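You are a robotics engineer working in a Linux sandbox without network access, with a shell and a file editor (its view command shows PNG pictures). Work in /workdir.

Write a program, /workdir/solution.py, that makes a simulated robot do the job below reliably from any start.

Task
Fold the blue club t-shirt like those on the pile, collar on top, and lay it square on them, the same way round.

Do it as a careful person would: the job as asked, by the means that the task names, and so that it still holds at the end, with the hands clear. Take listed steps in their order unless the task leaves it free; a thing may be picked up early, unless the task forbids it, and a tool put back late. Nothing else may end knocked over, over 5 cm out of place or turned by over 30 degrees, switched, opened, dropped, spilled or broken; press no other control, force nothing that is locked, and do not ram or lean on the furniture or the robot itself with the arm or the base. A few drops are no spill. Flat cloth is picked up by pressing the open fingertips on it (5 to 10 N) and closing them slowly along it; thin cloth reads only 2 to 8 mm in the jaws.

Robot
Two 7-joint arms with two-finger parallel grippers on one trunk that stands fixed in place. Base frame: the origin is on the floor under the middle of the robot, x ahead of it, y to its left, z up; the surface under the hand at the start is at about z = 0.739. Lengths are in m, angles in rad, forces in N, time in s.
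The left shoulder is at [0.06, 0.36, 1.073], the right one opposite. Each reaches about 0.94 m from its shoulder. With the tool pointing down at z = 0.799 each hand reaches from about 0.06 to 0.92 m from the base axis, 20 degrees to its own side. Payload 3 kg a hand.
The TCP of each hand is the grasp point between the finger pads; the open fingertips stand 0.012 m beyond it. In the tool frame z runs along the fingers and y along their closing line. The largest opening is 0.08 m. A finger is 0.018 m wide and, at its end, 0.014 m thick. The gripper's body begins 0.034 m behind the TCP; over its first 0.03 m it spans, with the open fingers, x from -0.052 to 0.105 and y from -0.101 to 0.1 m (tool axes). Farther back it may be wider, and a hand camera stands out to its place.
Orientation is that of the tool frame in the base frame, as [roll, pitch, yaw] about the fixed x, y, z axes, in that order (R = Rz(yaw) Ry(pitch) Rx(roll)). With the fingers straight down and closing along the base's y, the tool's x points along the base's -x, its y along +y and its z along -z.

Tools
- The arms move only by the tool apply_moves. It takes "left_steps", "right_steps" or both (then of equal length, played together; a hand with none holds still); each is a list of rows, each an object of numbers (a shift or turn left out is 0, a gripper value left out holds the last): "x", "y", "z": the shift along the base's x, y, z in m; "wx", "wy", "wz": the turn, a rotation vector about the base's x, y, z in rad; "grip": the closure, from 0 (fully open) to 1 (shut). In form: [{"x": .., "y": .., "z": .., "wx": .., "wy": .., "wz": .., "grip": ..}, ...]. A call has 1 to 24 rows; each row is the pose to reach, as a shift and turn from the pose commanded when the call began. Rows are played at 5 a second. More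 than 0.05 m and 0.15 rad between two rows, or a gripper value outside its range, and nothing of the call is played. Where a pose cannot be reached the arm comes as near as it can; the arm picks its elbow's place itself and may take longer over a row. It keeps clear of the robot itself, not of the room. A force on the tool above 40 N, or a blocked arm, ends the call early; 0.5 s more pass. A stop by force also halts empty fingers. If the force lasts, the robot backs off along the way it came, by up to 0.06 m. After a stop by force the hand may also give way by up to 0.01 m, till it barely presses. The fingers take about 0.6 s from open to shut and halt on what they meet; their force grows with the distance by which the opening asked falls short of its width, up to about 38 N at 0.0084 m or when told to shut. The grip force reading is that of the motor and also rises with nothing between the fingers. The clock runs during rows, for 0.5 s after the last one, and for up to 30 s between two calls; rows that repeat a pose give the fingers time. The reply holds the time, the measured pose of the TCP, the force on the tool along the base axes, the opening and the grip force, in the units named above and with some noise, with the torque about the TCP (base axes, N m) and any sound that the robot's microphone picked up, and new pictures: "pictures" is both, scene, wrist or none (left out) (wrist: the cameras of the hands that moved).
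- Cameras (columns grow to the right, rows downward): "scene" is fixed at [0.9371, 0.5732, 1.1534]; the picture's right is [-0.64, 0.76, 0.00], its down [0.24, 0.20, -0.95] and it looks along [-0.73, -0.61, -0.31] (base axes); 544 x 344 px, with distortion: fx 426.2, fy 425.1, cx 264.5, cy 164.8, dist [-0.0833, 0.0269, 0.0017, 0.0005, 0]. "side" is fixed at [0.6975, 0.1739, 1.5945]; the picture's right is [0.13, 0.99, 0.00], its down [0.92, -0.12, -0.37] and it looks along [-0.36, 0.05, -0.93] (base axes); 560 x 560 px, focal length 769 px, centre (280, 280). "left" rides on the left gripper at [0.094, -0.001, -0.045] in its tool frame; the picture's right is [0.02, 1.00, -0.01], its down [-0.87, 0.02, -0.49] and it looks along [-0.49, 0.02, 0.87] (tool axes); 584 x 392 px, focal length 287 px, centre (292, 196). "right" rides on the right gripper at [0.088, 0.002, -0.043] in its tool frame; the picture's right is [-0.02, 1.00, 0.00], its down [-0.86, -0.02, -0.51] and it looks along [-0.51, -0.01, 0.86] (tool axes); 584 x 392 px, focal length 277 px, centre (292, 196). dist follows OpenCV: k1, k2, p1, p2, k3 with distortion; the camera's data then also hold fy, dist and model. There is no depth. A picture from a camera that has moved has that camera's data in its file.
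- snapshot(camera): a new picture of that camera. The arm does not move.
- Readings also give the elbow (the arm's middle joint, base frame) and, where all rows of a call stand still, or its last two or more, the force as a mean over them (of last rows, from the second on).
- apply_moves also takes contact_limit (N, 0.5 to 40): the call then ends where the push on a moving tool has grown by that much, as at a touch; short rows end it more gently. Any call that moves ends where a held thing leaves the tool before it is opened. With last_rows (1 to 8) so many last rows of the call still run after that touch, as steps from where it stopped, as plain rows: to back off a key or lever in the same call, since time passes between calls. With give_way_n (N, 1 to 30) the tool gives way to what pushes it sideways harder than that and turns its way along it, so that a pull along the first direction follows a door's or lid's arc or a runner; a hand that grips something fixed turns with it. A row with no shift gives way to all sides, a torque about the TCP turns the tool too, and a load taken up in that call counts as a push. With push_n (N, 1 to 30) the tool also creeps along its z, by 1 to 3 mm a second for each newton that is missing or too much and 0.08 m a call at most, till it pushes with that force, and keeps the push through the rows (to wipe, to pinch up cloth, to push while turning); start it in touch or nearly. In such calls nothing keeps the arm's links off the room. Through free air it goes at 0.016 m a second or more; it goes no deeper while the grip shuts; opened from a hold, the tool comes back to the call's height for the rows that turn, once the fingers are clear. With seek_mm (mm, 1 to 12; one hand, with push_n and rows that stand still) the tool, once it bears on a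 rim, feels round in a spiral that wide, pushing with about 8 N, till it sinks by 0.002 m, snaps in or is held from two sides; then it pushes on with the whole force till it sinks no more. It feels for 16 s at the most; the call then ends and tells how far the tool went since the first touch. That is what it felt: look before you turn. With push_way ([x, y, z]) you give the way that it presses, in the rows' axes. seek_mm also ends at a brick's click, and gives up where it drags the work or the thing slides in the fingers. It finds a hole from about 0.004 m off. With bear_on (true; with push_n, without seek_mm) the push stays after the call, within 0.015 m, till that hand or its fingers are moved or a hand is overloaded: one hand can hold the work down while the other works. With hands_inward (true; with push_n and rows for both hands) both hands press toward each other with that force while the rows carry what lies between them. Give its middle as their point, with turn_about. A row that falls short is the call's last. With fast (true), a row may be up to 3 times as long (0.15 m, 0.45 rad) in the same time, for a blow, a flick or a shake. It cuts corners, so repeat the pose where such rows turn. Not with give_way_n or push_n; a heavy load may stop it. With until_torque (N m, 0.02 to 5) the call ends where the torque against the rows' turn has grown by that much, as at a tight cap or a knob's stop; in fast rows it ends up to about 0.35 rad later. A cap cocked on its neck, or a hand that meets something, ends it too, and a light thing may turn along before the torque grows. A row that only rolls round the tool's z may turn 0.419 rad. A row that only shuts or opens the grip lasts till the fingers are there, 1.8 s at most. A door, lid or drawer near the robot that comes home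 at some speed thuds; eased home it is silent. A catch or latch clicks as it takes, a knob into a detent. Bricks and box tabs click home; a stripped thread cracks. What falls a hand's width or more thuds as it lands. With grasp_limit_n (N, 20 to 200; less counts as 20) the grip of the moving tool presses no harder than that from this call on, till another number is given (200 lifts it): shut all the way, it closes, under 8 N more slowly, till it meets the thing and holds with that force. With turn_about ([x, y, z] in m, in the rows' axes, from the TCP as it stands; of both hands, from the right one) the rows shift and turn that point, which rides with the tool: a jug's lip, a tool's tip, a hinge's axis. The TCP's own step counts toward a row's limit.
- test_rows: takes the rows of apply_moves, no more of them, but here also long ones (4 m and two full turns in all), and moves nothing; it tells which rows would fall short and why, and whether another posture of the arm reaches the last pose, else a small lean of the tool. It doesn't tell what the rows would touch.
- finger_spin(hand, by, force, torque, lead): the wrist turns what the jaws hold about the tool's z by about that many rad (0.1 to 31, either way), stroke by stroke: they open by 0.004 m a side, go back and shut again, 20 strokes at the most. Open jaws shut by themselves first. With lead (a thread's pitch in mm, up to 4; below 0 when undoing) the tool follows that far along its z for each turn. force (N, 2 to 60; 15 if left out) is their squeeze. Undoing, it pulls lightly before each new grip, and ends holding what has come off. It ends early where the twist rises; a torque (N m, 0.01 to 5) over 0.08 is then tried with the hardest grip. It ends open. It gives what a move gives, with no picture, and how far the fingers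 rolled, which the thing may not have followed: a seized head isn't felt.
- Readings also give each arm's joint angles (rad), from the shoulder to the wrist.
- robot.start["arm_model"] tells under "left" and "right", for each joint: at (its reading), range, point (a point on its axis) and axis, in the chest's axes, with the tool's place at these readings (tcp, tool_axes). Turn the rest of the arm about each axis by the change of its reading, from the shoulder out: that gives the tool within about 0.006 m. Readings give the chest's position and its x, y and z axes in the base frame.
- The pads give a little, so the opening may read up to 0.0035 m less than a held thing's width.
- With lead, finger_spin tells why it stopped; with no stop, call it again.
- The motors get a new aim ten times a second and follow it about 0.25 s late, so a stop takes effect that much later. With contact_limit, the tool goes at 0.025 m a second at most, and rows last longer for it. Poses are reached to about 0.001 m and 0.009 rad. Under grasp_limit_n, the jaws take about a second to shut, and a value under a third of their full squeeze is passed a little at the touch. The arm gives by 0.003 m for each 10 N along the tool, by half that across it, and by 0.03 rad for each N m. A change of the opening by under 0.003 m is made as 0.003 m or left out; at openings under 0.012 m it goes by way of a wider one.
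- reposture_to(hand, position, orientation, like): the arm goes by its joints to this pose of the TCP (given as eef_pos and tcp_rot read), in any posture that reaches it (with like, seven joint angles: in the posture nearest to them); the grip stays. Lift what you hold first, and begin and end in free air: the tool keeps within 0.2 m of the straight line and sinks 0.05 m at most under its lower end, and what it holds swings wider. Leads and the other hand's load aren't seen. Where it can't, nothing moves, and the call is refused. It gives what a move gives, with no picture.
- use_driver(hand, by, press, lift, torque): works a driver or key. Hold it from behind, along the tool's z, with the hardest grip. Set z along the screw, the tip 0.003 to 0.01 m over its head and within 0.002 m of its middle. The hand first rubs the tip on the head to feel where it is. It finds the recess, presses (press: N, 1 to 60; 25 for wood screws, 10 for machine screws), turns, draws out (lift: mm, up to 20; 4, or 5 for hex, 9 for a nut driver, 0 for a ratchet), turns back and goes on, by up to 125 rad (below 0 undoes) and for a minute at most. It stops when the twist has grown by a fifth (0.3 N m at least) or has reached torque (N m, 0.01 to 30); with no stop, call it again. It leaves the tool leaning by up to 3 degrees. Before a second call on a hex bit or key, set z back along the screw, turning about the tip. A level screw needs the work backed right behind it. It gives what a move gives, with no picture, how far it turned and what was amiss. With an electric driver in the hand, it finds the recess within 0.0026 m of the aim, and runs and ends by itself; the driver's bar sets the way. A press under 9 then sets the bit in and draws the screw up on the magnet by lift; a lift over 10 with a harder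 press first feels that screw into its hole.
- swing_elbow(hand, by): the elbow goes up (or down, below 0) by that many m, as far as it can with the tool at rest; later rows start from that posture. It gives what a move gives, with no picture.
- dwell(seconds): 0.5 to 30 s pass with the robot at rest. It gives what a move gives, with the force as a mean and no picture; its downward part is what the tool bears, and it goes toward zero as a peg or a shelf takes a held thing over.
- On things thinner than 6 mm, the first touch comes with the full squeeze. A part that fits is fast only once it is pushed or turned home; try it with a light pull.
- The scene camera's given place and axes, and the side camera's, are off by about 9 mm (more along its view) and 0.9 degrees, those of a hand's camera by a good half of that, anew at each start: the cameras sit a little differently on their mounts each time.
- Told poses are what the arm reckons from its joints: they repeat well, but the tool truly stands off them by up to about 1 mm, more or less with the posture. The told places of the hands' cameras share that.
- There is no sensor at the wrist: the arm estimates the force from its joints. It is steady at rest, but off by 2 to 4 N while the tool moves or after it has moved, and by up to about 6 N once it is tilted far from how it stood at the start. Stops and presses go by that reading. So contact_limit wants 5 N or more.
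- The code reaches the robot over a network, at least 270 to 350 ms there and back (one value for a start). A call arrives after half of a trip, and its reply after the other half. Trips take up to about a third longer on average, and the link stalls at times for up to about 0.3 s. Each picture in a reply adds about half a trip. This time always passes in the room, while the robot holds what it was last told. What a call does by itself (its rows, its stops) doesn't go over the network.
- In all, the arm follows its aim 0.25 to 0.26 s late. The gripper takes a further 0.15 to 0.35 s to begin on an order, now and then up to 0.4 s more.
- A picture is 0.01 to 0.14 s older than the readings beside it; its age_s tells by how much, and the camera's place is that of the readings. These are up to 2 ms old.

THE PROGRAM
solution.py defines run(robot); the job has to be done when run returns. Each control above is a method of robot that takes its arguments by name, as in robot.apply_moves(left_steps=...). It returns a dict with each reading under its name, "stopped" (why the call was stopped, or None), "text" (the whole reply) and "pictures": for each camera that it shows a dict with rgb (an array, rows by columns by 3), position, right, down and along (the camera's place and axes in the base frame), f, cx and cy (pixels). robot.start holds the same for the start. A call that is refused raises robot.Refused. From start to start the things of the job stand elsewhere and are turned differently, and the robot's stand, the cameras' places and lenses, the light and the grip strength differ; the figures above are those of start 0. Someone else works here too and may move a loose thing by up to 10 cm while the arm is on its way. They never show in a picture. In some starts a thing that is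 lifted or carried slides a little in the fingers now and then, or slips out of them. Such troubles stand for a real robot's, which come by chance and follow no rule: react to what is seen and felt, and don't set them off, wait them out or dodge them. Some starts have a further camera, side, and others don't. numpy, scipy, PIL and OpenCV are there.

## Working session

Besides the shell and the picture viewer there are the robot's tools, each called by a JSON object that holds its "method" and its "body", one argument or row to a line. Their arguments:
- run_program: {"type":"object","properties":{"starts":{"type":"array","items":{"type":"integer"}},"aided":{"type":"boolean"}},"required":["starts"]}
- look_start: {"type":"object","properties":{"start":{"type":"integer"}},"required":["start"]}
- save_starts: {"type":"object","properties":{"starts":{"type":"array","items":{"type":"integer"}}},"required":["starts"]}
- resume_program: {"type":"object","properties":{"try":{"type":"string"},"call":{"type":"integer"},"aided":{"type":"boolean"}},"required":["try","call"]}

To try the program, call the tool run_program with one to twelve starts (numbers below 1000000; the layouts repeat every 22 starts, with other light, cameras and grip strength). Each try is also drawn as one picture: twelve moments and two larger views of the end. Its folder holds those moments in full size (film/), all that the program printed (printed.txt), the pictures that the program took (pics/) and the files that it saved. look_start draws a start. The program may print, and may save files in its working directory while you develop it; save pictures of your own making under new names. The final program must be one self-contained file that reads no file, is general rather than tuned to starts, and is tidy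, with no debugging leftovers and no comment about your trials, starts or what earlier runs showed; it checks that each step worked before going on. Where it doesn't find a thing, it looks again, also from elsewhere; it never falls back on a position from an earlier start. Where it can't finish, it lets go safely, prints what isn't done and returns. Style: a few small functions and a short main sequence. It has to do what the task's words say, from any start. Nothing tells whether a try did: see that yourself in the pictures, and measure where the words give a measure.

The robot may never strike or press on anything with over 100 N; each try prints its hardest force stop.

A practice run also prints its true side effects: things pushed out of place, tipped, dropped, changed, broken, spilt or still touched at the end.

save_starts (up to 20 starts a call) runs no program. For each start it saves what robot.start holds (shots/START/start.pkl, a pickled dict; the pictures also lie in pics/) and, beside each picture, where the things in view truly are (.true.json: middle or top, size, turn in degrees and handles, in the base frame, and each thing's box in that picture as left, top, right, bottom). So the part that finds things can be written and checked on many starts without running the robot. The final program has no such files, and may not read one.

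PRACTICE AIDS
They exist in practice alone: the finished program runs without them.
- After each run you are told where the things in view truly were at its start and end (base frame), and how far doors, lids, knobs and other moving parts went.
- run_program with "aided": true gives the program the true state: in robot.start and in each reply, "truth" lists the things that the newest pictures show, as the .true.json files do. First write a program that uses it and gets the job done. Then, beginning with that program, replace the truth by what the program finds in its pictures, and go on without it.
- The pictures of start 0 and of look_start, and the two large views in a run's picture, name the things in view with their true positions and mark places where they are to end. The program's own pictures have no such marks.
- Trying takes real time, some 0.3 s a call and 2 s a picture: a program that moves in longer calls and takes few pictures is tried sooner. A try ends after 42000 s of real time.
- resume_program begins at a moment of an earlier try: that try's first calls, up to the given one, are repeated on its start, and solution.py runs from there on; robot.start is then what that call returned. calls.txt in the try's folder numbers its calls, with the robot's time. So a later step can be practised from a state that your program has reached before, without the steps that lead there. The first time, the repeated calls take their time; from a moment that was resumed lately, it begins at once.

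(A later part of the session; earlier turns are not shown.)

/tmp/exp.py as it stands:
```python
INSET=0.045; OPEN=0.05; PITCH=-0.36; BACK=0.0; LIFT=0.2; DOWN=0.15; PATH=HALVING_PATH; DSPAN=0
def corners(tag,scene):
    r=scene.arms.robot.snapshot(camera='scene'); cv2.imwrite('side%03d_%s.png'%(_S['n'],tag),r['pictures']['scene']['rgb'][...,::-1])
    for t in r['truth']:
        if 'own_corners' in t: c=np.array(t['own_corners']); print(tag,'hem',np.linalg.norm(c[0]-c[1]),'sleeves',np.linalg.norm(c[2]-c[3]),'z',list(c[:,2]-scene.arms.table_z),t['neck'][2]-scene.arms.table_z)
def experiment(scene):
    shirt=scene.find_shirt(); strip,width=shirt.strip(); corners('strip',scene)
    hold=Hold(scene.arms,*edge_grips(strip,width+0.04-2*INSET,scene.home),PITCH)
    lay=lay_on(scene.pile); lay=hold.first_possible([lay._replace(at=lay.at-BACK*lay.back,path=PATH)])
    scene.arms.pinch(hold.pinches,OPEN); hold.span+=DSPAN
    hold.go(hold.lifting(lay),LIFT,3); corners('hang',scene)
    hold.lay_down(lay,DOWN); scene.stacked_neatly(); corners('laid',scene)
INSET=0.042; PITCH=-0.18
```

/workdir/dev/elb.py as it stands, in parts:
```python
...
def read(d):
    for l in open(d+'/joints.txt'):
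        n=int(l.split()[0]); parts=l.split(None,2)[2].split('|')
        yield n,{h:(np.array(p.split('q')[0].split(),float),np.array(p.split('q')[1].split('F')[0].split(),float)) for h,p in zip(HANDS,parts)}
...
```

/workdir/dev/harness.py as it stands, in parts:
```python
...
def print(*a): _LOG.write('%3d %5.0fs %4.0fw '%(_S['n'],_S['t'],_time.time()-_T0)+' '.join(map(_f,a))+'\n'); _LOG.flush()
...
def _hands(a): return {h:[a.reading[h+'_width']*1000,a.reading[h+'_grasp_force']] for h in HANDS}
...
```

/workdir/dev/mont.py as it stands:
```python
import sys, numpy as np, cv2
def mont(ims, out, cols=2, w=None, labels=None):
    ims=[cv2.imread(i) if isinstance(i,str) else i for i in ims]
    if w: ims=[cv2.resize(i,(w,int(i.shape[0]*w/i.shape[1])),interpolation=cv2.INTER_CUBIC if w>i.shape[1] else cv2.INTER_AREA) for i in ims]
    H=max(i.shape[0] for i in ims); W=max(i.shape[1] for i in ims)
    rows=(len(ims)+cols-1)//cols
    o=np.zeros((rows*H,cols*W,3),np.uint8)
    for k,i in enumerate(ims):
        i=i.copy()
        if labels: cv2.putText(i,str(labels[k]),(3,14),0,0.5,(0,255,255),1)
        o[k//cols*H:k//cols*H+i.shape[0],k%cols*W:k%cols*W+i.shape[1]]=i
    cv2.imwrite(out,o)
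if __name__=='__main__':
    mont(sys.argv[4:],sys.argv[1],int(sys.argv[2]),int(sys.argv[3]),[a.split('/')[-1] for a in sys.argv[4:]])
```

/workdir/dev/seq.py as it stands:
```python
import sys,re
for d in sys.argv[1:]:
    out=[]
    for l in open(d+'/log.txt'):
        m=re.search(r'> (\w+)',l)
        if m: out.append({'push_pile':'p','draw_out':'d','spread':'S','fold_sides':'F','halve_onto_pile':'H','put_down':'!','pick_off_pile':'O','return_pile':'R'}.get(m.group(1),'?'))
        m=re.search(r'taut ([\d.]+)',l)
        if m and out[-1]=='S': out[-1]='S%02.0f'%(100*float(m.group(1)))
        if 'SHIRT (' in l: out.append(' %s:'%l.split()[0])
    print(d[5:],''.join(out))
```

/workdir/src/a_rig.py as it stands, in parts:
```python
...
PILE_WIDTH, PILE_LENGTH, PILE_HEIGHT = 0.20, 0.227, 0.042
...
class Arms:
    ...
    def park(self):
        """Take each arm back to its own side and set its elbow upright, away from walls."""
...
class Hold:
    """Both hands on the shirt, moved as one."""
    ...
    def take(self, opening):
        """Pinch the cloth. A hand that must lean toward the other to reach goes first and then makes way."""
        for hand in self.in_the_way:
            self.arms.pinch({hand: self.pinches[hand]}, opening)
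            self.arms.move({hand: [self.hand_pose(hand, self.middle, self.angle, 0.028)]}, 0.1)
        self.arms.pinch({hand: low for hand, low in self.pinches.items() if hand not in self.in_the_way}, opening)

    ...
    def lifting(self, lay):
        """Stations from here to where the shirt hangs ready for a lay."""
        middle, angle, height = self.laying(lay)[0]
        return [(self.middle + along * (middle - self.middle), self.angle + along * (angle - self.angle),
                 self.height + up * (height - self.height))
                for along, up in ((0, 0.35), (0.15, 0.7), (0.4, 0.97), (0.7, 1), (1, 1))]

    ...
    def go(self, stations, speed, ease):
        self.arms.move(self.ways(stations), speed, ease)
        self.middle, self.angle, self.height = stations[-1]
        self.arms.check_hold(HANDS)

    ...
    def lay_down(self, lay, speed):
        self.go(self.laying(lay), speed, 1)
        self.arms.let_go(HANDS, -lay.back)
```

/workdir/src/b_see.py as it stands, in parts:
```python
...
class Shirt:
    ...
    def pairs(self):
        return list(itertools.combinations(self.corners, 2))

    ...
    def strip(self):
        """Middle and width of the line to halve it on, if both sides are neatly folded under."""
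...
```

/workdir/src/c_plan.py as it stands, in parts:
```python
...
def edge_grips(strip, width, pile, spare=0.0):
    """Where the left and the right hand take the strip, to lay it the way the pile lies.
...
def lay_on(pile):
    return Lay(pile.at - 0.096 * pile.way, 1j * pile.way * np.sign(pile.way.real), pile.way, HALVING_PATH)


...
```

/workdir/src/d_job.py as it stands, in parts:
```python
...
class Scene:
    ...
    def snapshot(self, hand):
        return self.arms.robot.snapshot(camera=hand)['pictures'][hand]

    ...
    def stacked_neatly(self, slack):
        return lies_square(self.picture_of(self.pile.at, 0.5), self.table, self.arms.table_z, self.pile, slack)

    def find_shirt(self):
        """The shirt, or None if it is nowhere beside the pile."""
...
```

```bash
cd /workdir; cat dev/harness.py; echo ------; cat dev/build.py; echo ------; cat dev/multi.py; echo -----; cat dev/e22.py; echo -----; cat dev/e21.py; echo ----; cat dev/hv.sh; echo ----; cat dev/rep.sh; echo; cat dev/t11.py; cat dev/looks.py
```

```text
# ================= development harness
import time as _time, pickle as _pickle, traceback as _tb, base64 as _b64, zlib as _zlib
_LOG=open('log.txt','w'); _J=open('joints.txt','w'); _T0=_time.time(); _S=dict(n=0,t=0,k=0,truth=None,scene=None,pic=None)
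def _f(x):
    if isinstance(x,(complex,np.complexfloating)): return '(%.3f,%.3f)'%(x.real,x.imag)
    if isinstance(x,(float,np.floating)): return '%.3f'%x
    if isinstance(x,Place): return 'P[%s %.0f]'%(_f(x.at),np.degrees(np.angle(x.way)))
    if isinstance(x,Lay): return 'Lay[%s line %.0f back %.0f %s]'%(_f(x.at),np.degrees(np.angle(x.line/1j)),np.degrees(np.angle(x.back)),_f(x.path[0]))
    if isinstance(x,(list,tuple)): return '['+' '.join(map(_f,x))+']'
    if isinstance(x,dict): return '{'+' '.join(str(k)[0]+':'+_f(v) for k,v in x.items())+'}'
    return str(x)
def print(*a): _LOG.write('%3d %5.0fs %4.0fw '%(_S['n'],_S['t'],_time.time()-_T0)+' '.join(map(_f,a))+'\n'); _LOG.flush()
class _Robot:
    def __init__(s,r): s.r=r; s.start=r.start; s.Refused=r.Refused
    def __getattr__(s,name):
        def call(**kw):
            _S['n']+=1
            if _time.time()-_T0>WALL and name=='snapshot': raise RuntimeError('wall limit')
            try: r=getattr(s.r,name)(**kw)
            except s.r.Refused as e: print('REFUSED',name,str(e)[:200]); raise
            _S['t']=r.get('t',_S['t'])
            if r.get('truth'): _S['truth']=r['truth']
            if 'left_joint angles' in r and name!='snapshot':
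                _J.write('%3d %5.1f '%(_S['n'],_S['t'])+' | '.join(' '.join('%6.3f'%v for v in r[h+'_eef_pos'])+' q '+' '.join('%5.2f'%v for v in r[h+'_joint angles'])+' F '+' '.join('%3.0f'%v for v in r[h+'_force'])+' w %4.1f'%(1000*r[h+'_width']) for h in HANDS)+'\n'); _J.flush()
            if r.get('stopped'): print('   stopped:',r['stopped'][:150])
            for l in r['text'].split('\n'):
                if 'fall short' in l or 'out of reach' in l: print('   short:',name,l[:260])
            return r
        return call
def _wrap(owner,name,show):
    get=(lambda:globals()[name]) if owner is None else (lambda:getattr(owner,name))
    fn=get()
    def w(*a,**k):
        if owner is None: print('>',name)
        try: r=fn(*a,**k)
        except Trouble:
            if name=='pinch': show(None,*a)
            raise
        try: show(r,*a)
        except RuntimeError: raise
        except Exception: print('harness Error',_tb.format_exc()[-200:])
        return r
    if owner is None: globals()[name]=w
    else: setattr(owner,name,w)
def _state():
    s=_S['scene']
    if hasattr(s,'shirt_at'): _pickle.dump(dict(errors=s.errors,tilt=s.camera_tilt,table=s.table.__dict__,pile=tuple(s.pile),home=tuple(s.home),shirt_at=s.shirt_at,z=s.arms.table_z),open('state%03d.pkl'%_S['n'],'wb'))
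def _pic(r,s,*a): _S['pic']=r; _S['scene']=s
def _save(tag,**k):
    s=_S['scene']; _pickle.dump(dict(pic=_S['pic'],truth=_S['truth'],z=s.arms.table_z,table=s.table.__dict__,pile=tuple(getattr(s,'pile',())),**k),open('look%03d_%s.pkl'%(_S['n'],tag),'wb')); _state()
def _shirt(r,s):
    if r is None: return print('NO SHIRT')
    t=[t for t in _S['truth'] or [] if 'own_corners' in t]
    print('SHIRT',r.middle,'area',r.area,'up',r.face_up,'hem',min([r.hem_misfit(p) for p in r.pairs()]+[99.]),'long',max([r.apart(p) for p in r.pairs()]+[0.]),'open',r.open_hem(),'strip',r.strip(),t and t[0]['lies_open']); _save('shirt',at=r.middle,corners=r.ring[r.corners])
def _pile(r,s,*a):
    print('PILE',r,'true',[Place(complex(*t['centre'][:2]),np.exp(1j*np.radians(t['yaw']+90))) for t in _S['truth'] or [] if t['name'].startswith('fold')],'z',s.arms.table_z); s.pile=r; _save('pile',at=r.at)
def _hands(a): return {h:[a.reading[h+'_width']*1000,a.reading[h+'_grasp_force']] for h in HANDS}
def _side(a,tag):
    if SIDE_PICS: cv2.imwrite('side%03d_%s.png'%(_S['n'],tag),a.robot.snapshot(camera='scene')['pictures']['scene']['rgb'][...,::-1])
SIDE_PICS=False; WALL=8000
def _neat(r,s,*a):
    v=top_view(_S['pic'],s.arms.table_z+0.057); _save('stack_pile',at=s.pile.at)
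    cv2.imwrite('side%03d_stack.png'%_S['n'],s.arms.robot.snapshot(camera='scene')['pictures']['scene']['rgb'][...,::-1])
    for b in blobs(s.table.cloth_in(v),0.035)[:1]:
        g=(outline(b)-s.pile.at)/s.pile.way; print('STACK',r,g.real.min(),g.real.max(),g.imag.min(),g.imag.max(),'W',[np.ptp(g.imag[abs(g.real-x)<0.01]) for x in (-0.09,-0.03,0.03,0.085)],'fill',b.sum()*CELL**2/np.prod(cv2.minAreaRect(np.c_[g.real,g.imag].astype('f4'))[1]),[Place((l.at-s.pile.at)/s.pile.way,l.way/s.pile.way) for l in logos(v,b)],[t['top_z']-s.arms.table_z for t in _S['truth'] or [] if 'top_z' in t])
_wrap(Scene,'stacked_neatly',_neat)
_wrap(Scene,'picture_of',_pic); _wrap(Scene,'find_shirt',_shirt); _wrap(Scene,'find_pile',_pile)
_wrap(Arms,'pinch',lambda r,a,p,*o:print('  pinch',p,_hands(a),[a.pose[h].height-0.015 for h in p]))
_wrap(Hold,'first_possible',lambda r,h,l:print('  lay',r,'span',h.span))
_wrap(Hold,'tauten',lambda r,h,*l:(print('  taut',h.span,_hands(h.arms)),_side(h.arms,'hang')))
for _n in ('push_pile','draw_out','spread','fold_sides','halve_onto_pile','put_down','pick_off_pile','return_pile'): _wrap(None,_n,lambda r,*a:print('  =',r))
_rp=return_pile
def return_pile(s):
    _rp(s); print('astray',s.astray(s.pile)); s.stacked_neatly(0.028)
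_run=run
def _resumed(robot,blob,n):
    d=_pickle.loads(_zlib.decompress(_b64.b64decode(blob))); _S['n']=n
    arms=Arms(robot); arms.set_table(d['z']); s=Scene.__new__(Scene); s.arms=arms; s.errors=d['errors']; s.camera_tilt=d.get('tilt',dict.fromkeys(HANDS,.52))
    s.table=Table.__new__(Table); s.table.__dict__=d['table']; s.pile=Place(*d['pile']); s.home=Place(*d['home']); s.shirt_at=d['shirt_at']; return s
def run(robot):
    try: main(_Robot(robot))
    except Exception: print(_tb.format_exc())
    print('END')
def main(robot): _run(robot)
------
import sys,base64,zlib
src=''.join(open(f'/workdir/src/{f}.py').read() for f in ('a_rig','b_see','c_plan','d_job'))
a=sys.argv[1:]
if a[:1]!=['final']:
    src+=open('/workdir/dev/harness.py').read()
    if len(a)>=2:
        blob=base64.b64encode(zlib.compress(open(f'/workdir/runs/{a[0]}/state{int(a[1]):03d}.pkl','rb').read())).decode()
        src+=f"def main(robot): experiment(_resumed(robot,{blob!r},{int(a[1])}))\ndef experiment(scene): fold_neatly(scene); return_pile(scene)\n"
    if len(a) in (1,3): src+=open(a[-1]).read()
open('/workdir/solution.py','w').write(src); compile(src,'s','exec')
------
# usage: multi.py exp.py "VAR=.." run:call ...
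import sys,base64,zlib,subprocess
subprocess.run(['python3','/workdir/dev/build.py'],check=True)
B={}
for a in sys.argv[3:]:
    r,c=a.split(':'); c=int(c)
    t=[float(l.split()[1][:-1]) for l in open(f'/workdir/runs/{r}/log.txt') if l.split() and l.split()[0]==str(c)][0]
    B[t]=(a,c,base64.b64encode(zlib.compress(open(f'/workdir/runs/{r}/state{c:03d}.pkl','rb').read())).decode())
s=f"_B={B!r}\ndef main(robot):\n    global KEY\n    KEY,c,b=_B[min(_B,key=lambda t:abs(t-robot.start['t']))]; print('FROM',KEY); experiment(_resumed(robot,b,c))\n"
s+=open(sys.argv[1]).read()+'\n'+sys.argv[2]+'\n'
open('/workdir/solution.py','a').write(s); compile(open('/workdir/solution.py').read(),'s','exec')
-----
def experiment(scene):
    global push_pile
    push_pile=lambda *a:False
    go=Hold.go
    def go2(s,*a):
        go(s,*a)
        if s.height>0.2: cv2.imwrite('side_hang.png',s.arms.robot.snapshot(camera='scene')['pictures']['scene']['rgb'][...,::-1])
    Hold.go=go2
    shirt=scene.find_shirt(); scene.find_shirt=lambda:shirt
    if halve_onto_pile(scene,shirt): scene.stacked_neatly(0.024)
-----
HALVE=True
def experiment(scene):
    shirt=scene.find_shirt(); fold_sides(scene,shirt,shirt.open_hem()); shirt=scene.find_shirt()
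    if HALVE and shirt.strip() and halve_onto_pile(scene,shirt): scene.stacked_neatly(0.024)
----
cd /workdir; d=$(ls -d runs/* | tail -1); date; grep -vE "SHIRT|END|FROM|  = |> " $d/log.txt | sed -E 's/^ *[0-9]+ +[0-9]+s +[0-9]+w//; s/Lay\[.*\]\]//; s/; short by.*//' | cut -c1-170; python3 dev/t11.py $d/look*stack* | head -n -1
----
cd /workdir; date; python3 dev/seq.py runs/$1* | cut -c5-420; python3 dev/t13.py runs/$1* | cut -c5-52; grep -H STACK runs/$1*/log.txt | sed -E 's/runs\/..._start//; s/\/log.txt:/ /; s/ +[0-9]+s +/ /' | cut -c1-150; grep -HE "stopped|REFUSED|Error|again|is not" runs/$1*/log.txt | grep -v "wall limit" | sed -E 's/runs\/..._start//; s/\/log.txt:/ /; s/ +[0-9]+s +[0-9]+w//' | cut -c1-130 | head -20

exec(open('dev/load.py').read())
for f in sys.argv[1:]:
    s,d,t=load(f); P=[q for q in d['truth'] or [] if q['name'].startswith('fold')]
    if not t: continue
    c=np.array(t['own_corners']+[t['neck']]); z=(c[:,0]+1j*c[:,1]-s.pile.at)/s.pile.way
    print(f[5:].replace('_stack_pile.pkl','').replace('_start',':').replace('/look',' '),lies_square(d['pic'],s.table,d['z'],s.pile,0.024),' '.join('(%4.0f %4.0f %2.0f)'%(1e3*a.real,1e3*a.imag,1e3*(b-d['z'])) for a,b in zip(z,c[:,2])),np.round(t.get('size',0),3),t.get('yaw'),t['lies_open'])
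print(t)
import sys,glob,pickle,re
sys.path.insert(0,'/workdir/dev')
from mont import mont
exec(''.join(open(f'/workdir/src/{f}.py').read() for f in ('a_rig','b_see')))
# usage: looks.py cols px halfsize files...
cols,px,half=int(sys.argv[1]),int(sys.argv[2]),float(sys.argv[3]); ims=[];lab=[]
for f in sys.argv[4:]:
    d=pickle.load(open(f,'rb')); s=np.linspace(half,-half,px); GRID=d['at']+np.add.outer(s,1j*s)
    im=np.nan_to_num(top_view(d['pic'],d['z']+(0.008 if 'shirt' in f else 0.042))).astype('u1')[...,::-1].copy()
    P=lambda z:(int((half-(z-d['at']).imag)/2/half*px),int((half-(z-d['at']).real)/2/half*px))
    for c in d.get('corners',[]): cv2.circle(im,P(c),1,(255,255,255),-1)
    for t in d['truth'] or []:
        if 'own_corners' in t:
            for q,c in zip(t['own_corners']+[t['neck']],[(0,0,255),(0,0,255),(0,255,0),(0,255,0),(0,255,255)]): cv2.circle(im,P(complex(*q[:2])),3,c,1)
            if 'pile' in f or px>=400: cv2.polylines(im,[np.array([P(complex(*q[:2])) for q in t['corners']])],True,(255,255,255),1)
        elif 'pile' in f and t['name'].startswith('fold'):
            cv2.polylines(im,[np.array([P(complex(*t['centre'][:2])+np.exp(1j*np.radians(t['yaw']))*(a*.1075+b*.122j)) for a,b in ((1,1),(1,-1),(-1,-1),(-1,1))])],True,(255,0,255),1)
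    ims.append(im); lab.append(re.sub(r'.*start(\d+)/look(\d+).*',r'\1:\2',f))
mont(ims,'/workdir/v/m.png',cols,None,lab)
```

```bash
cd /workdir; ls; ls runs 2>/dev/null | tail -30; ls dev
```

```text
dev
pics
runs
shots
solution.py
src
start0
v
044_start36
044_start38
044_start41
044_start50
044_start55
045_start41
046_start23
046_start26
046_start34
046_start42
046_start44
046_start45
046_start46
046_start47
046_start48
046_start49
046_start50
046_start55
047_start23
047_start26
047_start34
047_start42
047_start44
047_start45
047_start46
047_start50
047_start51
047_start52
047_start53
047_start55
bad.sh
base0.py
base1.py
base2.py
base3.py
brief.sh
build.py
cal.py
e1.py
e10.py
e11.py
e12.py
e13.py
e14.py
e15.py
e16.py
e17.py
e18.py
e19.py
e2.py
e20.py
e21.py
e22.py
e3.py
e4.py
e5.py
e6.py
e7.py
e8.py
e9.py
elb.py
ends.py
harness.py
hv.sh
last.sh
layouts.pkl
layouts0.pkl
load.py
looks.py
mklay.py
mock.py
mont.py
mosaic.py
multi.py
ortho.py
rep.sh
seq.py
set1
set2
show.sh
snaps.py
sub.py
synth.pkl
t1.py
t10.py
t11.py
t12.py
t13.py
t2.py
t3.py
t4.py
t5.py
t6.py
t7.py
t8.py
t9.py
tab.py
x.sh
```

```bash
cd /workdir; sh dev/rep.sh 047
```

```text
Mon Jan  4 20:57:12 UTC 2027
start23  27:d 43:d 59:d 75:d 91:d 107:S46 128:S31 147:F 168:Hp 183:Rp
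start26  28:d 45:d 61:S55 81:S51 102:S31 122:S31 142:F 162:Hpp 187:! 200:Hp 203:pOd 264:d 280:d 296:d 312:d 328:S51 349:S31 369:F 390:S50 411:S41
start34  28:d 44:d 60:S55 82:S50 104:S32 124:S31 143:F 168:Hp! 180:Hpppp 195:Rp
start42  27:d 43:d 59:S55 81:S50 102:S31 121:S31 140:F 161:Hpp 187:pOd 247:d 263:S55 286:S51 307:S31 326:F 347:Hp 362:pOd
start44  27:p 41:d 57:d 73:S34 96:d 112:S55 135:S50 156:S31 175:F 196:Hp 211:pOd 271:d 287:d 303:d 319:d 335:S50 356:S32 379:d
start45  27:d 43:Sd 59:d 75:d 91:d 107:S50 128:S38 149:S42 176:S31 194:F 215:Hpp 241:pOd 301:d 317:S55 344:S51 365:S31 384:S31 404:F 425:Hp 440:
start46  27:d 43:d 59:S51 80:S41 101:S41 129:SS55 160:S51 182:S31 200:S31 219:S31 239:d 255:d 271:S55 294:S35 315:S31 335:F 355:Hp 370:pOd 430:d 446:S55
start50  27:p 41:d 57:d 73:d 89:S55 112:S50 132:S31 151:S31 170:F 195:Hp 210:Rp
start51  27:p 41:d 57:d 73:d 90:S51 112:S32 132:S31 151:F 171:Hp 187:Rpp
start52  28:p 43:d 59:d 76:S55 97:S! 113:S51 135:S31 153:S31 173:F 194:Hpp 219:pOd 279:d 295:d 311:d 327:d 343:S51 367:S42 391:S31 410:F
start53  28:p 43:d 59:d 75:d 91:d 107:S55 132:S50 154:S31 175:S31 194:F 215:Hp 230:pOd 290:d 306:S55 326:S51 348:S31 368:F 390:Hp 405:p?
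start55  28:p 42:d 58:d 74:S51 95:S31 114:F 140:Hpp 155:Rp
51 171 bow  -0  13 span0 0.397 pull  2.9  3.6  2
53 215 bow   0  13 span0 0.378 pull  4.2  3.1  1
52 194 bow   1  14 span0 0.378 pull  5.9  4.3  5
55 140 bow   4   7 span0 0.253 pull  3.1  2.2  1
34 168 bow   5   6 span0 0.274 pull  4.1  5.3  1
23 168 bow   7   1 span0 0.395 pull  5.0  4.2  2
50 195 bow   7  10 span0 0.288 pull  0.7 -0.1  2
44 196 bow   8  13 span0 0.397 pull  2.2  1.6  0
26 162 bow   8   6 span0 0.374 pull  8.6  4.2  1
46 355 bow   9  12 span0 0.396 pull -2.0  2.4 -1
53 390 bow  10  12 span0 0.392 pull  4.5  3.1  2
45 215 bow  11   6 span0 0.399 pull  4.4 -0.6 -0
45 425 bow  11  10 span0 0.346 pull 12.2  6.9  5
42 347 bow  11   1 span0 0.397 pull  1.5  2.2  2
42 161 bow  25   7 span0 0.361 pull  4.5  5.1  2
26 390 bow  29   5 span0 0.363 pull 14.2  6.4  6
23 206 4502w STACK True -0.119 0.123 -0.124 0.108 W [0.190 0.210 0.227 0.229] fill 0.891 [P[(0.022,-0.001) 1]] [0.074]
23 222 4708w STACK True -0.121 0.123 -0.127 0.105 W [0.193 0.213 0.228 0.228] fill 0.896 [P[(0.020,-0.003) -1]] [0.074]
26 221 4074w STACK False -0.117 0.133 -0.128 0.102 W [0.186 0.201 0.223 0.223] fill 0.857 [P[(0.016,-0.005) -4]] [0.077]
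34 220 4597w STACK True -0.126 0.122 -0.103 0.106 W [0.189 0.197 0.206 0.207] fill 0.905 [P[(0.018,-0.003) 3]] [0.078]
34 236 4811w STACK True -0.123 0.125 -0.103 0.105 W [0.187 0.196 0.205 0.206] fill 0.906 [P[(0.023,-0.003) 1]] [0.078]
42 204 4311w STACK False -0.118 0.127 -0.099 0.136 W [0.191 0.212 0.230 0.230] fill 0.847 [P[(0.012,0.001) 9]] [0.077]
42 379 7464w STACK False -0.122 0.125 -0.119 0.120 W [0.190 0.209 0.227 0.239] fill 0.860 [P[(0.016,-0.007) 2]] [0.081]
44 228 4966w STACK False -0.119 0.121 -0.096 0.127 W [0.177 0.200 0.217 0.219] fill 0.860 [P[(0.002,0.008) 4]] [0.091]
45 258 5309w STACK False -0.124 0.121 -0.126 0.111 W [0.189 0.205 0.224 0.237] fill 0.850 [P[(0.013,-0.002) 1]] [0.075]
46 386 7043w STACK False -0.124 0.137 -0.104 0.110 W [0.187 0.201 0.212 0.210] fill 0.881 [P[(0.017,0.001) -3]] [0.086]
50 236 4614w STACK True -0.122 0.128 -0.121 0.106 W [0.183 0.204 0.215 0.227] fill 0.833 [P[(0.027,0.008) 10]] [0.082]
50 251 4796w STACK True -0.125 0.125 -0.122 0.105 W [0.185 0.205 0.216 0.227] fill 0.838 [P[(0.027,0.011) 5]] [0.082]
51 203 4140w STACK True -0.121 0.123 -0.122 0.101 W [0.206 0.210 0.219 0.216] fill 0.912 [P[(0.022,-0.009) -0]] [0.076]
51 230 4576w STACK True -0.118 0.129 -0.114 0.109 W [0.205 0.209 0.218 0.219] fill 0.911 [P[(0.027,-0.001) 2]] [0.076]
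52 235 4322w STACK False -0.119 0.142 -0.108 0.140 W [0.187 0.221 0.241 0.235] fill 0.817 [P[(0.006,-0.012) -3]] [0.084]
53 246 4954w STACK False -0.124 0.136 -0.098 0.127 W [0.195 0.208 0.224 0.215] fill 0.881 [P[(0.006,-0.001) 8]] [0.086]
53 421 7606w STACK False -0.120 0.139 -0.109 0.137 W [0.189 0.212 0.232 0.246] fill 0.832 [P[(0.016,-0.023) -2]] [0.083]
55 179 3682w STACK True -0.121 0.126 -0.101 0.109 W [0.186 0.196 0.206 0.210] fill 0.902 [P[(0.019,0.003) 3]] [0.087]
55 194 3818w STACK True -0.124 0.127 -0.107 0.102 W [0.186 0.196 0.206 0.206] fill 0.907 [P[(0.017,-0.001) -1]] [0.087]
26 192    stopped: stopped in row 5 (left hand): the arm was blocked (arm near the other arm); the commanded pose is now the measu
26 192 Trying again: stopped in row 5 (left hand): the arm was blocked (arm near the other arm); the commanded pose is now the mea
34 173    stopped: stopped in row 7 (right hand): the force on the tool changed by as much as was asked; the commanded pose now li
34 173 Trying again: stopped in row 7 (right hand): the force on the tool changed by as much as was asked; the commanded pose now 
46 419    stopped: stopped in row 5 (right hand): the held thing left the tool; the commanded pose is now the measured one
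52 103    stopped: stopped in row 2 (right hand): the held thing left the tool; the commanded pose is now the measured one
52 105 Trying again: a pinch found no cloth
```

```bash
cd /workdir; cat dev/t12.py; cat dev/t8.py; cat dev/load.py; python3 dev/t11.py runs/047*/look*stack*
```

```text
exec(open('dev/load.py').read())
for dd in sys.argv[1:]:
    L=open(dd+'/log.txt').read().split('\n'); on=False
    for l in L:
        if '> halve' in l: on=True
        if on and 'SHIRT (' in l: n=int(l.split()[0])
        if on and '  pinch {' in l: p=l
        if on and 'STACK' in l:
            on=False; v=[float(x) for x in re.findall(r'-?\d+\.\d+',p)]; a,b=complex(*v[:2]),complex(*v[5:7]); s,d,t=load('%s/look%03d_shirt.pkl'%(dd,n)); st,w=s.find_shirt().strip()
            ang=np.angle(st.way*np.sign(s.pile.way.real))
            print(dd[5:].replace('_start',':'),l.split()[0],l.split()[4][0],'near %.2f'%(s.table.near/s.table.way.real),'at %.2f %.2f way %4.0f'%(st.at.real,st.at.imag,np.degrees(np.angle(st.way))),'R %.2f %.2f'%(abs(a-SHOULDER['left']),abs(b-SHOULDER['right'])),'dyaw %5.2f %5.2f'%(wrap(v[3]-ang+np.pi/2),wrap(v[8]-ang-np.pi/2)),'pitch %5.2f %5.2f'%(v[4],v[9]),'span %.3f/%.3f'%(abs(a-b),w),'w',v[10],v[12],'F',v[11],v[13],'h',v[14],v[15])
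exec(open('dev/load.py').read())
for dd in sys.argv[1:]:
    L=open(dd+'/log.txt').read().split('\n'); back=None; on=False
    for l in L:
        if '> fold_sides' in l: on=True
        m=re.search(r'back (-?\d+) ',l)
        if on and m: back=np.exp(1j*np.radians(int(m.group(1))))
        if on and 'SHIRT (' in l:
            on=False; s,d,t=load('%s/look%03d_shirt.pkl'%(dd,int(l.split()[0]))); sh=s.find_shirt()
            if not sh.logo: print(dd,'no logo'); continue
            ways = sh.logo.way * np.exp(1j * np.linspace(-0.2, 0.2, 81))
            way = ways[np.ptp((sh.ring / ways[:, None]).imag, axis=1).argmin()]
            r=(sh.ring-sh.logo.at)/way; sg=np.sign((back/way).imag); y=r.imag*sg
            o=' | '.join('%4.0f %4.0f'%(1e3*y[abs(r.real-x)<.015].min(),1e3*y[abs(r.real-x)<.015].max()) for x in (0.05,-0.143,-0.29))
            hc=sorted(((np.array([complex(*q[:2]) for q in t['own_corners'][:2]])-sh.logo.at)/way).imag*sg*1e3) if t else [0,0]
            print('%-14s'%dd[5:],l.split()[0].rjust(3),'back %4.0f'%np.degrees(np.angle(back)),o,'| hem %4.0f %4.0f'%tuple(hc),'ptp %.3f len %.3f %.3f fill %.2f'%(np.ptp(y),r.real.min(),r.real.max(),sh.area/np.ptp(y)/np.ptp(r.real)),bool(sh.strip()))
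import pickle,glob,re,sys
sys.path.insert(0,'/workdir/dev')
from mont import mont
exec(''.join(open(f'/workdir/src/{f}.py').read() for f in ('a_rig','b_see','c_plan','d_job')))
def load(f):
    d=pickle.load(open(f,'rb')); s=Scene.__new__(Scene); s.table=Table.__new__(Table); s.table.__dict__=d['table']; s.pile=s.home=Place(*d['pile'])
    s.arms=Arms.__new__(Arms); s.arms.table_z=d['z']; s.arms.misses=[]; s.shirt_at=d['at']; s.picture_of=lambda *a:d['pic']
    t=[t for t in d['truth'] or [] if 'own_corners' in t]
    return s,d,(t[0] if t else None)
047:23 205 True ( 102   37 47) (  99  -80 46) (  79   -4 49) (  48  -26 66) ( 119   -7 41) 0 None 0.29
047:23 221 False ( 101   32 47) (  95  -85 46) (  77   -8 49) (  46  -28 66) ( 118  -11 41) 0 None 0.3
047:26 220 False (  91   63 53) (  95  -83 47) (  77  -12 60) (  57   -9 60) ( 125  -21 39) 0 None 0.29
047:34 219 True (  98   57 62) (  80  -23 57) (  46   -6 48) (  53  -25 70) ( 110   -2 45) 0 None 0.27
047:34 235 True ( 104   55 62) (  84  -24 57) (  50   -6 48) (  57  -26 70) ( 114   -3 45) 0 None 0.27
047:42 203 False ( 119   92 49) (  89  -40 48) (  55   -4 53) (  57   30 60) ( 112    8 44) 0 None 0.29
047:42 378 False ( 117   93 60) ( 103  -81 50) (  65   23 48) (  55  -22 55) ( 120  -10 44) 0 None 0.3
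047:44 227 False (  99   25 43) (  94  -10 44) (  38   42 76) (  80    6 60) ( 116   21 40) 0 None 0.26
047:45 257 False ( 106   72 48) ( 102  -73 52) (  62   13 54) (  44  -32 60) ( 109   -6 46) 0 None 0.28
047:46 385 False (  65   -5 49) (  65  -17 45) (  61   23 64) (  79  -20 43) ( 132    4 38) 0 None 0.28
047:50 235 True ( 105   51 48) (  74  -45 42) ( 116  -41 44) (  53  -34 66) ( 106   21 47) 0 None 0.28
047:50 250 True ( 109   48 48) (  69  -46 42) ( 112  -45 44) (  49  -34 66) ( 107   18 47) 0 None 0.28
047:51 202 True (  85   67 46) ( 106  -90 50) (  44   -6 53) (  54   14 49) ( 104  -17 47) 0 None 0.28
047:51 229 True (  86   77 46) ( 112  -79 50) (  48    2 53) (  58   22 48) ( 108   -7 47) 0 None 0.28
047:52 234 False (  76   40 53) (  76  -12 60) (  53   37 71) (  95  110 31) ( 139   -7 47) 0 None 0.3
047:53 245 False (  80   17 59) (  68  -17 51) (  55  -12 73) (  61    9 64) ( 133   16 40) 0 None 0.29
047:53 420 False (  90   29 44) (  94  -12 47) (  47   46 65) ( 104   92 43) ( 139  -12 22) 0 None 0.31
047:55 178 True ( 114   41 46) (  87  -44 46) (  41    8 46) (  69  -35 68) ( 118   -4 42) 0 None 0.27
047:55 193 True ( 114   33 46) (  84  -52 46) (  40    3 46) (  64  -42 68) ( 116  -12 42) 0 None 0.27
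{'name': 'blue club t-shirt', 'centre': [0.614, -0.336, 0.803], 'corners': [[0.714, -0.22, 0.8], [0.5, -0.245, 0.803], [0.51, -0.426, 0.801], [0.739, -0.411, 0.801]], 'top_z': 0.832, 'own_corners': [[0.726, -0.289, 0.791], [0.703, -0.376, 0.791], [0.655, -0.325, 0.791], [0.683, -0.368, 0.814]], 'lies_open': 0.27, 'neck': [0.732, -0.334, 0.787]}
```

```bash
cd /workdir; python3 dev/t12.py runs/047* runs/045* | cut -c1-170; ls runs/047_start42/look*
```

```text
runs/047_start42/look021_pile.pkl
runs/047_start42/look027_shirt.pkl
runs/047_start42/look043_shirt.pkl
runs/047_start42/look059_shirt.pkl
runs/047_start42/look081_shirt.pkl
runs/047_start42/look102_shirt.pkl
runs/047_start42/look121_shirt.pkl
runs/047_start42/look140_shirt.pkl
runs/047_start42/look161_shirt.pkl
runs/047_start42/look173_pile.pkl
runs/047_start42/look184_pile.pkl
runs/047_start42/look187_shirt.pkl
runs/047_start42/look203_stack_pile.pkl
runs/047_start42/look231_pile.pkl
runs/047_start42/look247_shirt.pkl
runs/047_start42/look263_shirt.pkl
runs/047_start42/look286_shirt.pkl
runs/047_start42/look307_shirt.pkl
runs/047_start42/look326_shirt.pkl
runs/047_start42/look347_shirt.pkl
runs/047_start42/look359_pile.pkl
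runs/047_start42/look362_shirt.pkl
runs/047_start42/look378_stack_pile.pkl
runs/047_start42/look406_pile.pklTraceback (most recent call last):
  File "/workdir/dev/t12.py", line 11, in <module>
    print(dd[5:].replace('_start',':'),l.split()[0],l.split()[4][0],'near %.2f'%(s.table.near/s.table.way.real),'at %.2f %.2f way %4.0f'%(st.at.real,st.at.imag,np.degrees(np.angle(st.way))),'R %.2f %.2f'%(abs(a-SHOULDER['left']),abs(b-SHOULDER['right'])),'dyaw %5.2f %5.2f'%(wrap(v[3]-ang+np.pi/2),wrap(v[8]-ang-np.pi/2)),'pitch %5.2f %5.2f'%(v[4],v[9]),'span %.3f/%.3f'%(abs(a-b),w),'w',v[10],v[12],'F',v[11],v[13],'h',v[14],v[15])
                                                                                                                                                                                                                                                                                                                                                                                                    ~^^^^
IndexError: list index out of range
```

```bash
cd /workdir; python3 - <<'E'
import re,glob
out=[]
for dd in sorted(glob.glob('runs/047*')):
    L=open(dd+'/log.txt').read().split('\n'); on=False
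    for l in L:
        if '> halve' in l: on=True; P=[]
        if on and 'SHIRT (' in l: n=int(l.split()[0]); sl=l
        if on and '  pinch {' in l: P.append(l[17:])
        if on and '  lay ' in l: lay=l[17:]
        if on and 'STACK' in l:
            on=False; k=int(l.split()[0])-1
            print(dd[-2:],n,k,l.split()[4],lay[-12:]); [print('    ',p) for p in P]
            out+=['%s/look%03d_shirt.pkl'%(dd,n),'%s/look%03d_stack_pile.pkl'%(dd,k)]
open('/tmp/pairs.txt','w').write(' '.join(out))
E
```

```text
23 183 205 True ] span 0.098
       pinch {r:[(0.701,0.061) 0.025 2.364 -0.270]} {l:[80.100 0.000] r:[6.600 3.100]} [0.018]
       pinch {l:[(0.610,0.151) 0.025 -0.777 -0.330]} {l:[8.000 2.700] r:[6.600 2.800]} [0.018]
26 203 220 False ] span 0.098
       pinch {l:[(0.543,0.214) 0.025 -0.787 -0.330] r:[(0.634,0.123) 0.025 2.354 -0.330]} {l:[4.900 19.700] r:[6.700 18.900]} [0.018 0.018]
34 195 219 True ] span 0.110
       pinch {r:[(0.721,0.097) 0.025 2.715 0.330]} {l:[79.900 0.000] r:[6.500 10.300]} [0.018]
       pinch {l:[(0.614,0.160) 0.025 -0.527 -0.330]} {l:[5.100 42.900] r:[6.200 9.700]} [0.018]
42 187 203 False ] span 0.099
       pinch {l:[(0.558,0.164) 0.025 -0.944 -0.330] r:[(0.634,0.059) 0.025 2.198 -0.330]} {l:[5.800 4.500] r:[6.700 4.600]} [0.019 0.018]
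42 362 378 False ] span 0.098
       pinch {l:[(0.551,0.167) 0.025 -0.830 -0.330] r:[(0.639,0.072) 0.025 2.311 -0.330]} {l:[5.800 6.900] r:[6.900 7.400]} [0.018 0.018]
44 211 227 False ] span 0.098
       pinch {l:[(0.570,0.159) 0.025 -1.030 -0.330] r:[(0.636,0.049) 0.025 2.111 -0.330]} {l:[4.200 23.000] r:[3.200 20.400]} [0.017 0.016]
45 241 257 False ] span 0.098
       pinch {l:[(0.576,0.106) 0.025 -0.961 -0.330] r:[(0.650,-0.000) 0.025 2.181 -0.330]} {l:[4.600 43.900] r:[4.400 41.500]} [0.018 0.019]
46 370 385 False ] span 0.098
       pinch {l:[(0.548,0.189) 0.025 -0.910 -0.210] r:[(0.623,0.092) 0.025 2.232 -0.210]} {l:[8.300 5.500] r:[3.400 34.700]} [0.019 0.017]
50 210 235 True ] span 0.110
       pinch {r:[(0.724,0.097) 0.025 2.717 0.360]} {l:[80.000 0.200] r:[3.500 36.000]} [0.018]
       pinch {l:[(0.618,0.160) 0.025 -0.525 -0.330]} {l:[5.800 23.700] r:[3.500 36.500]} [0.016]
51 187 202 True ] span 0.113
       pinch {l:[(0.623,-0.130) 0.025 -2.262 -0.210] r:[(0.535,-0.236) 0.025 0.880 -0.210]} {l:[5.600 19.600] r:[5.900 28.400]} [0.018 0.017]
52 219 234 False ] span 0.098
       pinch {l:[(0.561,0.205) 0.025 -0.894 -0.210] r:[(0.638,0.109) 0.025 2.247 -0.210]} {l:[6.600 5.400] r:[3.500 28.700]} [0.019 0.016]
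53 230 245 False ] span 0.102
       pinch {l:[(0.546,0.229) 0.025 -0.845 -0.210] r:[(0.630,0.134) 0.025 2.296 -0.210]} {l:[8.300 19.800] r:[3.900 27.900]} [0.020 0.017]
53 405 420 False ] span 0.098
       pinch {l:[(0.551,0.228) 0.025 -0.890 -0.210] r:[(0.628,0.132) 0.025 2.252 -0.210]} {l:[6.500 4.900] r:[3.900 28.500]} [0.020 0.017]
55 155 178 True ] span 0.102
       pinch {r:[(0.701,0.087) 0.025 2.616 0.030]} {l:[80.000 0.000] r:[6.200 5.100]} [0.016]
       pinch {l:[(0.594,0.149) 0.025 -0.526 -0.330]} {l:[7.400 4.400] r:[6.200 4.700]} [0.018]
```

```bash
cd /workdir; python3 dev/looks.py 8 240 0.27 $(cat /tmp/pairs.txt)
```

```text
(no output)
```

View /workdir/v/m.png

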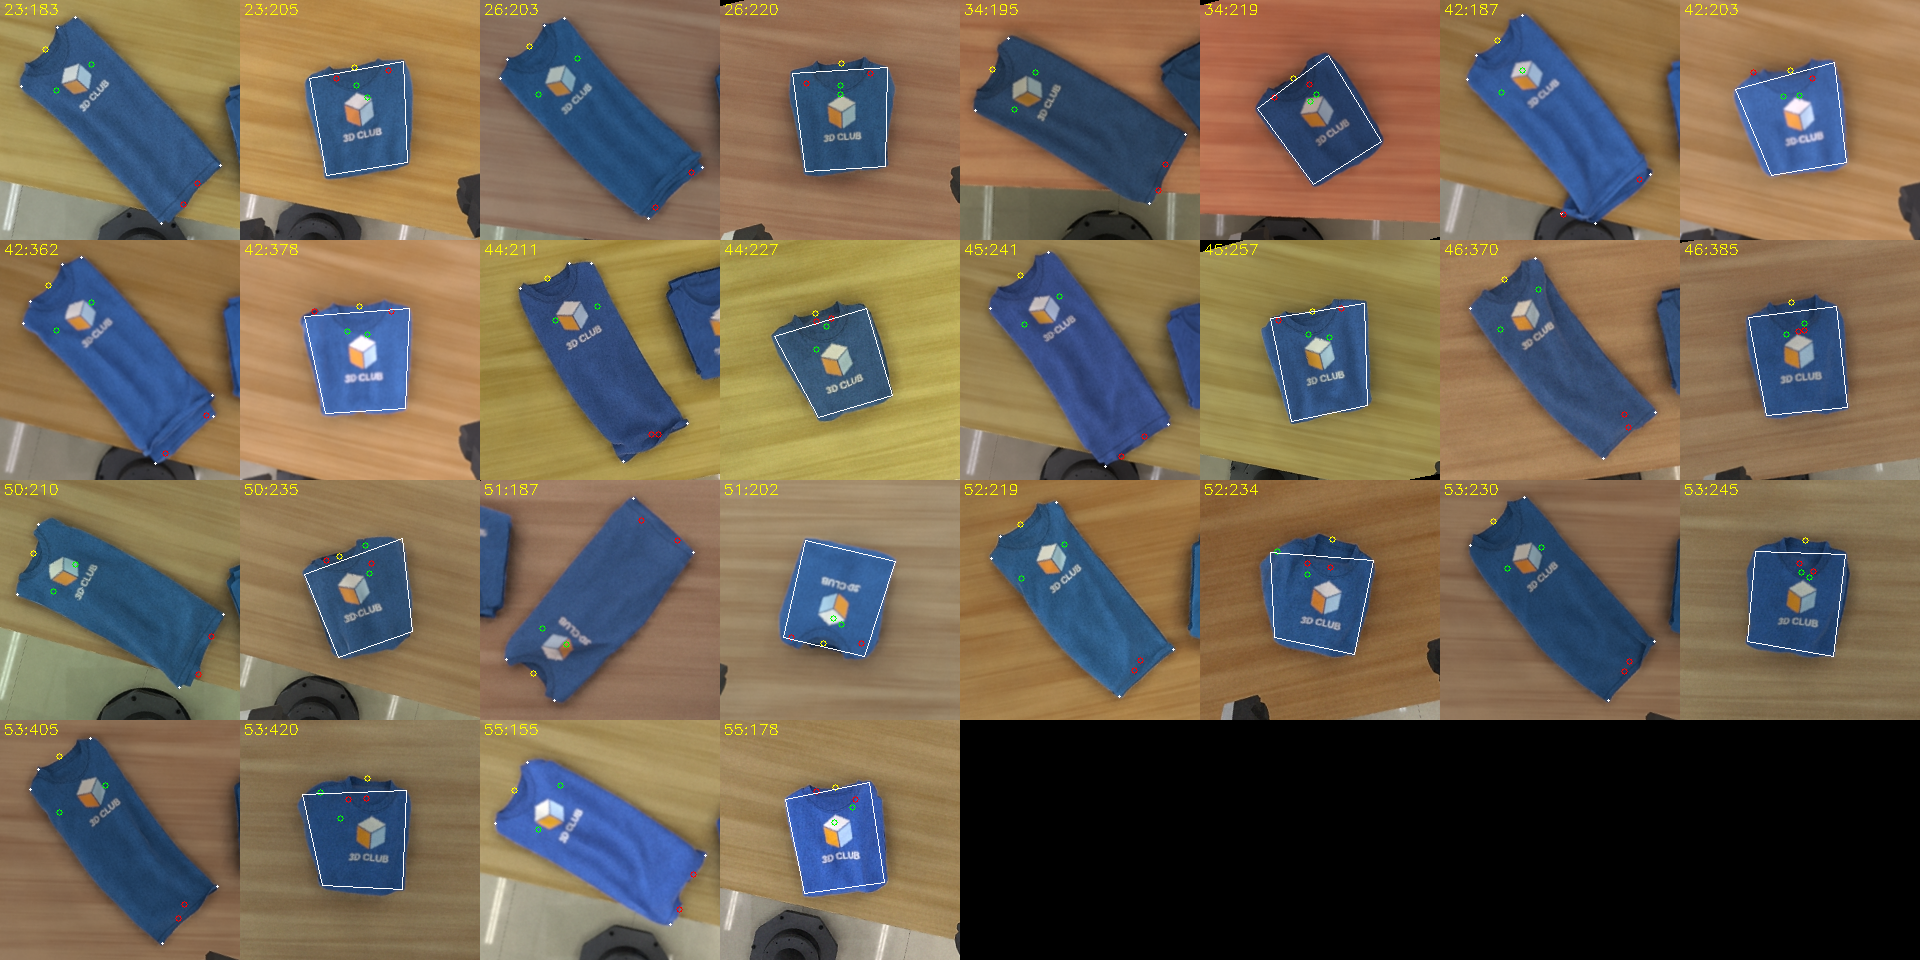

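```bash
cd /workdir; python3 dev/t8.py runs/047* | cut -c10-140; cat > dev/e23.py <<'E'
OPEN=0.05; SPARE=0.0; PITCH=-0.2; ROLL=None; DSPAN=0.0; SEQ=False; LIFT=0.2; LAY=0.15; PATH=None; SHIFT=0.0
def experiment(scene):
    arms=scene.arms; shirt=scene.find_shirt(); strip=shirt.strip(); lay=lay_on(scene.pile)
    if PATH: lay=lay._replace(path=tuple((a,PILE_HEIGHT+b) for a,b in PATH))
    g=[at+SHIFT*1j*strip[0].way for at in edge_grips(*strip,scene.home,SPARE)]
    hold=Hold(arms,*g,PITCH,yaw_play=0.4); arms.park()
    if ROLL is not None: hold.pitch=ROLL
    if SEQ: hold.in_the_way=[SEQ]
    hold.take(OPEN); hold.span+=DSPAN
    hold.go(hold.lifting(lay),LIFT,3); print('  held',_hands(arms))
    cv2.imwrite('side_hang.png',arms.robot.snapshot(camera='scene')['pictures']['scene']['rgb'][...,::-1])
    hold.lay_down(lay,LAY); scene.stacked_neatly(0.024)
E
python3 dev/multi.py dev/e23.py "OPEN=0.07" 047_start52:219
```

```text
23    168 back  -45 -101  104 |  -91  103 |  -93  101 | hem  -31   25 ptp 0.206 len -0.378 0.113 fill 0.91 True
26    162 back  130 -107   97 |  -95  101 | -102   95 | hem  -63   51 ptp 0.208 len -0.365 0.119 fill 0.91 True
26    390 back  130 -137  113 | -108  110 | -133  101 | hem  -98   23 ptp 0.251 len -0.370 0.108 fill 0.83 False
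34    168 back  -30  -95  100 |  -91  104 |  -96   99 | hem  -43   15 ptp 0.201 len -0.368 0.104 fill 0.93 True
42    161 back  -50 -116   92 |  -89  106 | -118  107 | hem -115   69 ptp 0.225 len -0.365 0.121 fill 0.83 True
42    347 back  -50 -107   99 |  -94   99 | -104   98 | hem  -66   58 ptp 0.208 len -0.372 0.112 fill 0.91 True
44    196 back  125 -100   89 |  -89   93 |  -94   75 | hem  -29  -16 ptp 0.194 len -0.349 0.115 fill 0.89 True
45    215 back  -55 -102   95 |  -91  102 | -101   97 | hem  -46   21 ptp 0.204 len -0.374 0.108 fill 0.92 True
45    425 back  -55  -93  105 |  -81  108 |  -95   98 | hem  -75   93 ptp 0.204 len -0.331 0.123 fill 0.88 True
46    355 back  130 -100   94 |  -88   95 |  -96   79 | hem  -40  -30 ptp 0.198 len -0.363 0.100 fill 0.89 True
50    195 back  -30  -97   94 |  -84  107 |  -83  102 | hem  -48   40 ptp 0.204 len -0.377 0.102 fill 0.88 True
51    171 back -130  -95   93 |  -95  114 |  -95  106 | hem  -36   55 ptp 0.211 len -0.371 0.099 fill 0.91 True
52    194 back  130  -89  106 |  -87  108 |  -88   89 | hem  -12   10 ptp 0.199 len -0.340 0.113 fill 0.92 True
53    215 back  130  -92  101 |  -90  111 |  -91   98 | hem  -20    4 ptp 0.203 len -0.363 0.121 fill 0.90 True
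53    390 back  130  -87  107 |  -75  119 |  -81  108 | hem   -4   25 ptp 0.206 len -0.365 0.116 fill 0.88 True
55    140 back  -30  -93  107 |  -88  112 |  -92  104 | hem  -36   48 ptp 0.205 len -0.366 0.108 fill 0.91 True
```

{"method": "resume_program", "body": {
  "try": "047_start52",
  "call": 219,
  "aided": true
}}

```text
start 52: the program ran to its end; ended at 627 s after 20 calls; force stops 0; side effects: club pile was pushed out of place; picture: runs/048_start52/film.png
truly, at the start (base frame, m): blue club t-shirt middle [0.552, 0.139, 0.762], its own corners (two of the hem, then the upper outer ends) [[0.473, 0.156, 0.734], [0.542, 0.11, 0.737], [0.544, 0.053, 0.733], [0.492, 0.226, 0.733]], the middle of its top edge [0.652, 0.119, 0.741], 18% lying open; folded club t-shirt middle [0.587, -0.272, 0.763], turned -105.0 degrees; folded club t-shirt middle [0.593, -0.277, 0.742], turned -108.0 degrees
truly, at the end (base frame, m): blue club t-shirt middle [0.598, -0.17, 0.789], its own corners (two of the hem, then the upper outer ends) [[0.68, -0.174, 0.8], [0.683, -0.203, 0.795], [0.653, -0.131, 0.807], [0.661, -0.201, 0.797]], the middle of its top edge [0.724, -0.181, 0.775], 27% lying open
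```

```bash
cd /workdir; sh dev/hv.sh
```

```text
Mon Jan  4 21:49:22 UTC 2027
    stopped: stopped in row 5 (left hand): the held thing left the tool; the commanded pose is now the measured one
   pinch {l:[(0.561,0.205) 0.025 -0.895 -0.210] r:[(0.638,0.110) 0.025 2.247 -0.210]} {l:[8.800 24.900] r:[4.800 21.600]} [0.020 0.016]
   held {l:[8.600 24.600] r:[4.600 21.400]}
 STACK False -0.139 0.114 -0.099 0.124 W [0.191 0.207 0.219 0.195] fill 0.889 [P[(-0.022,0.001) 6]] [0.081]
048:52 238 False (  55   20 67) (  62   -8 62) (  22   59 74) (  40   -9 64) (  99   20 42) 0 None 0.27
```

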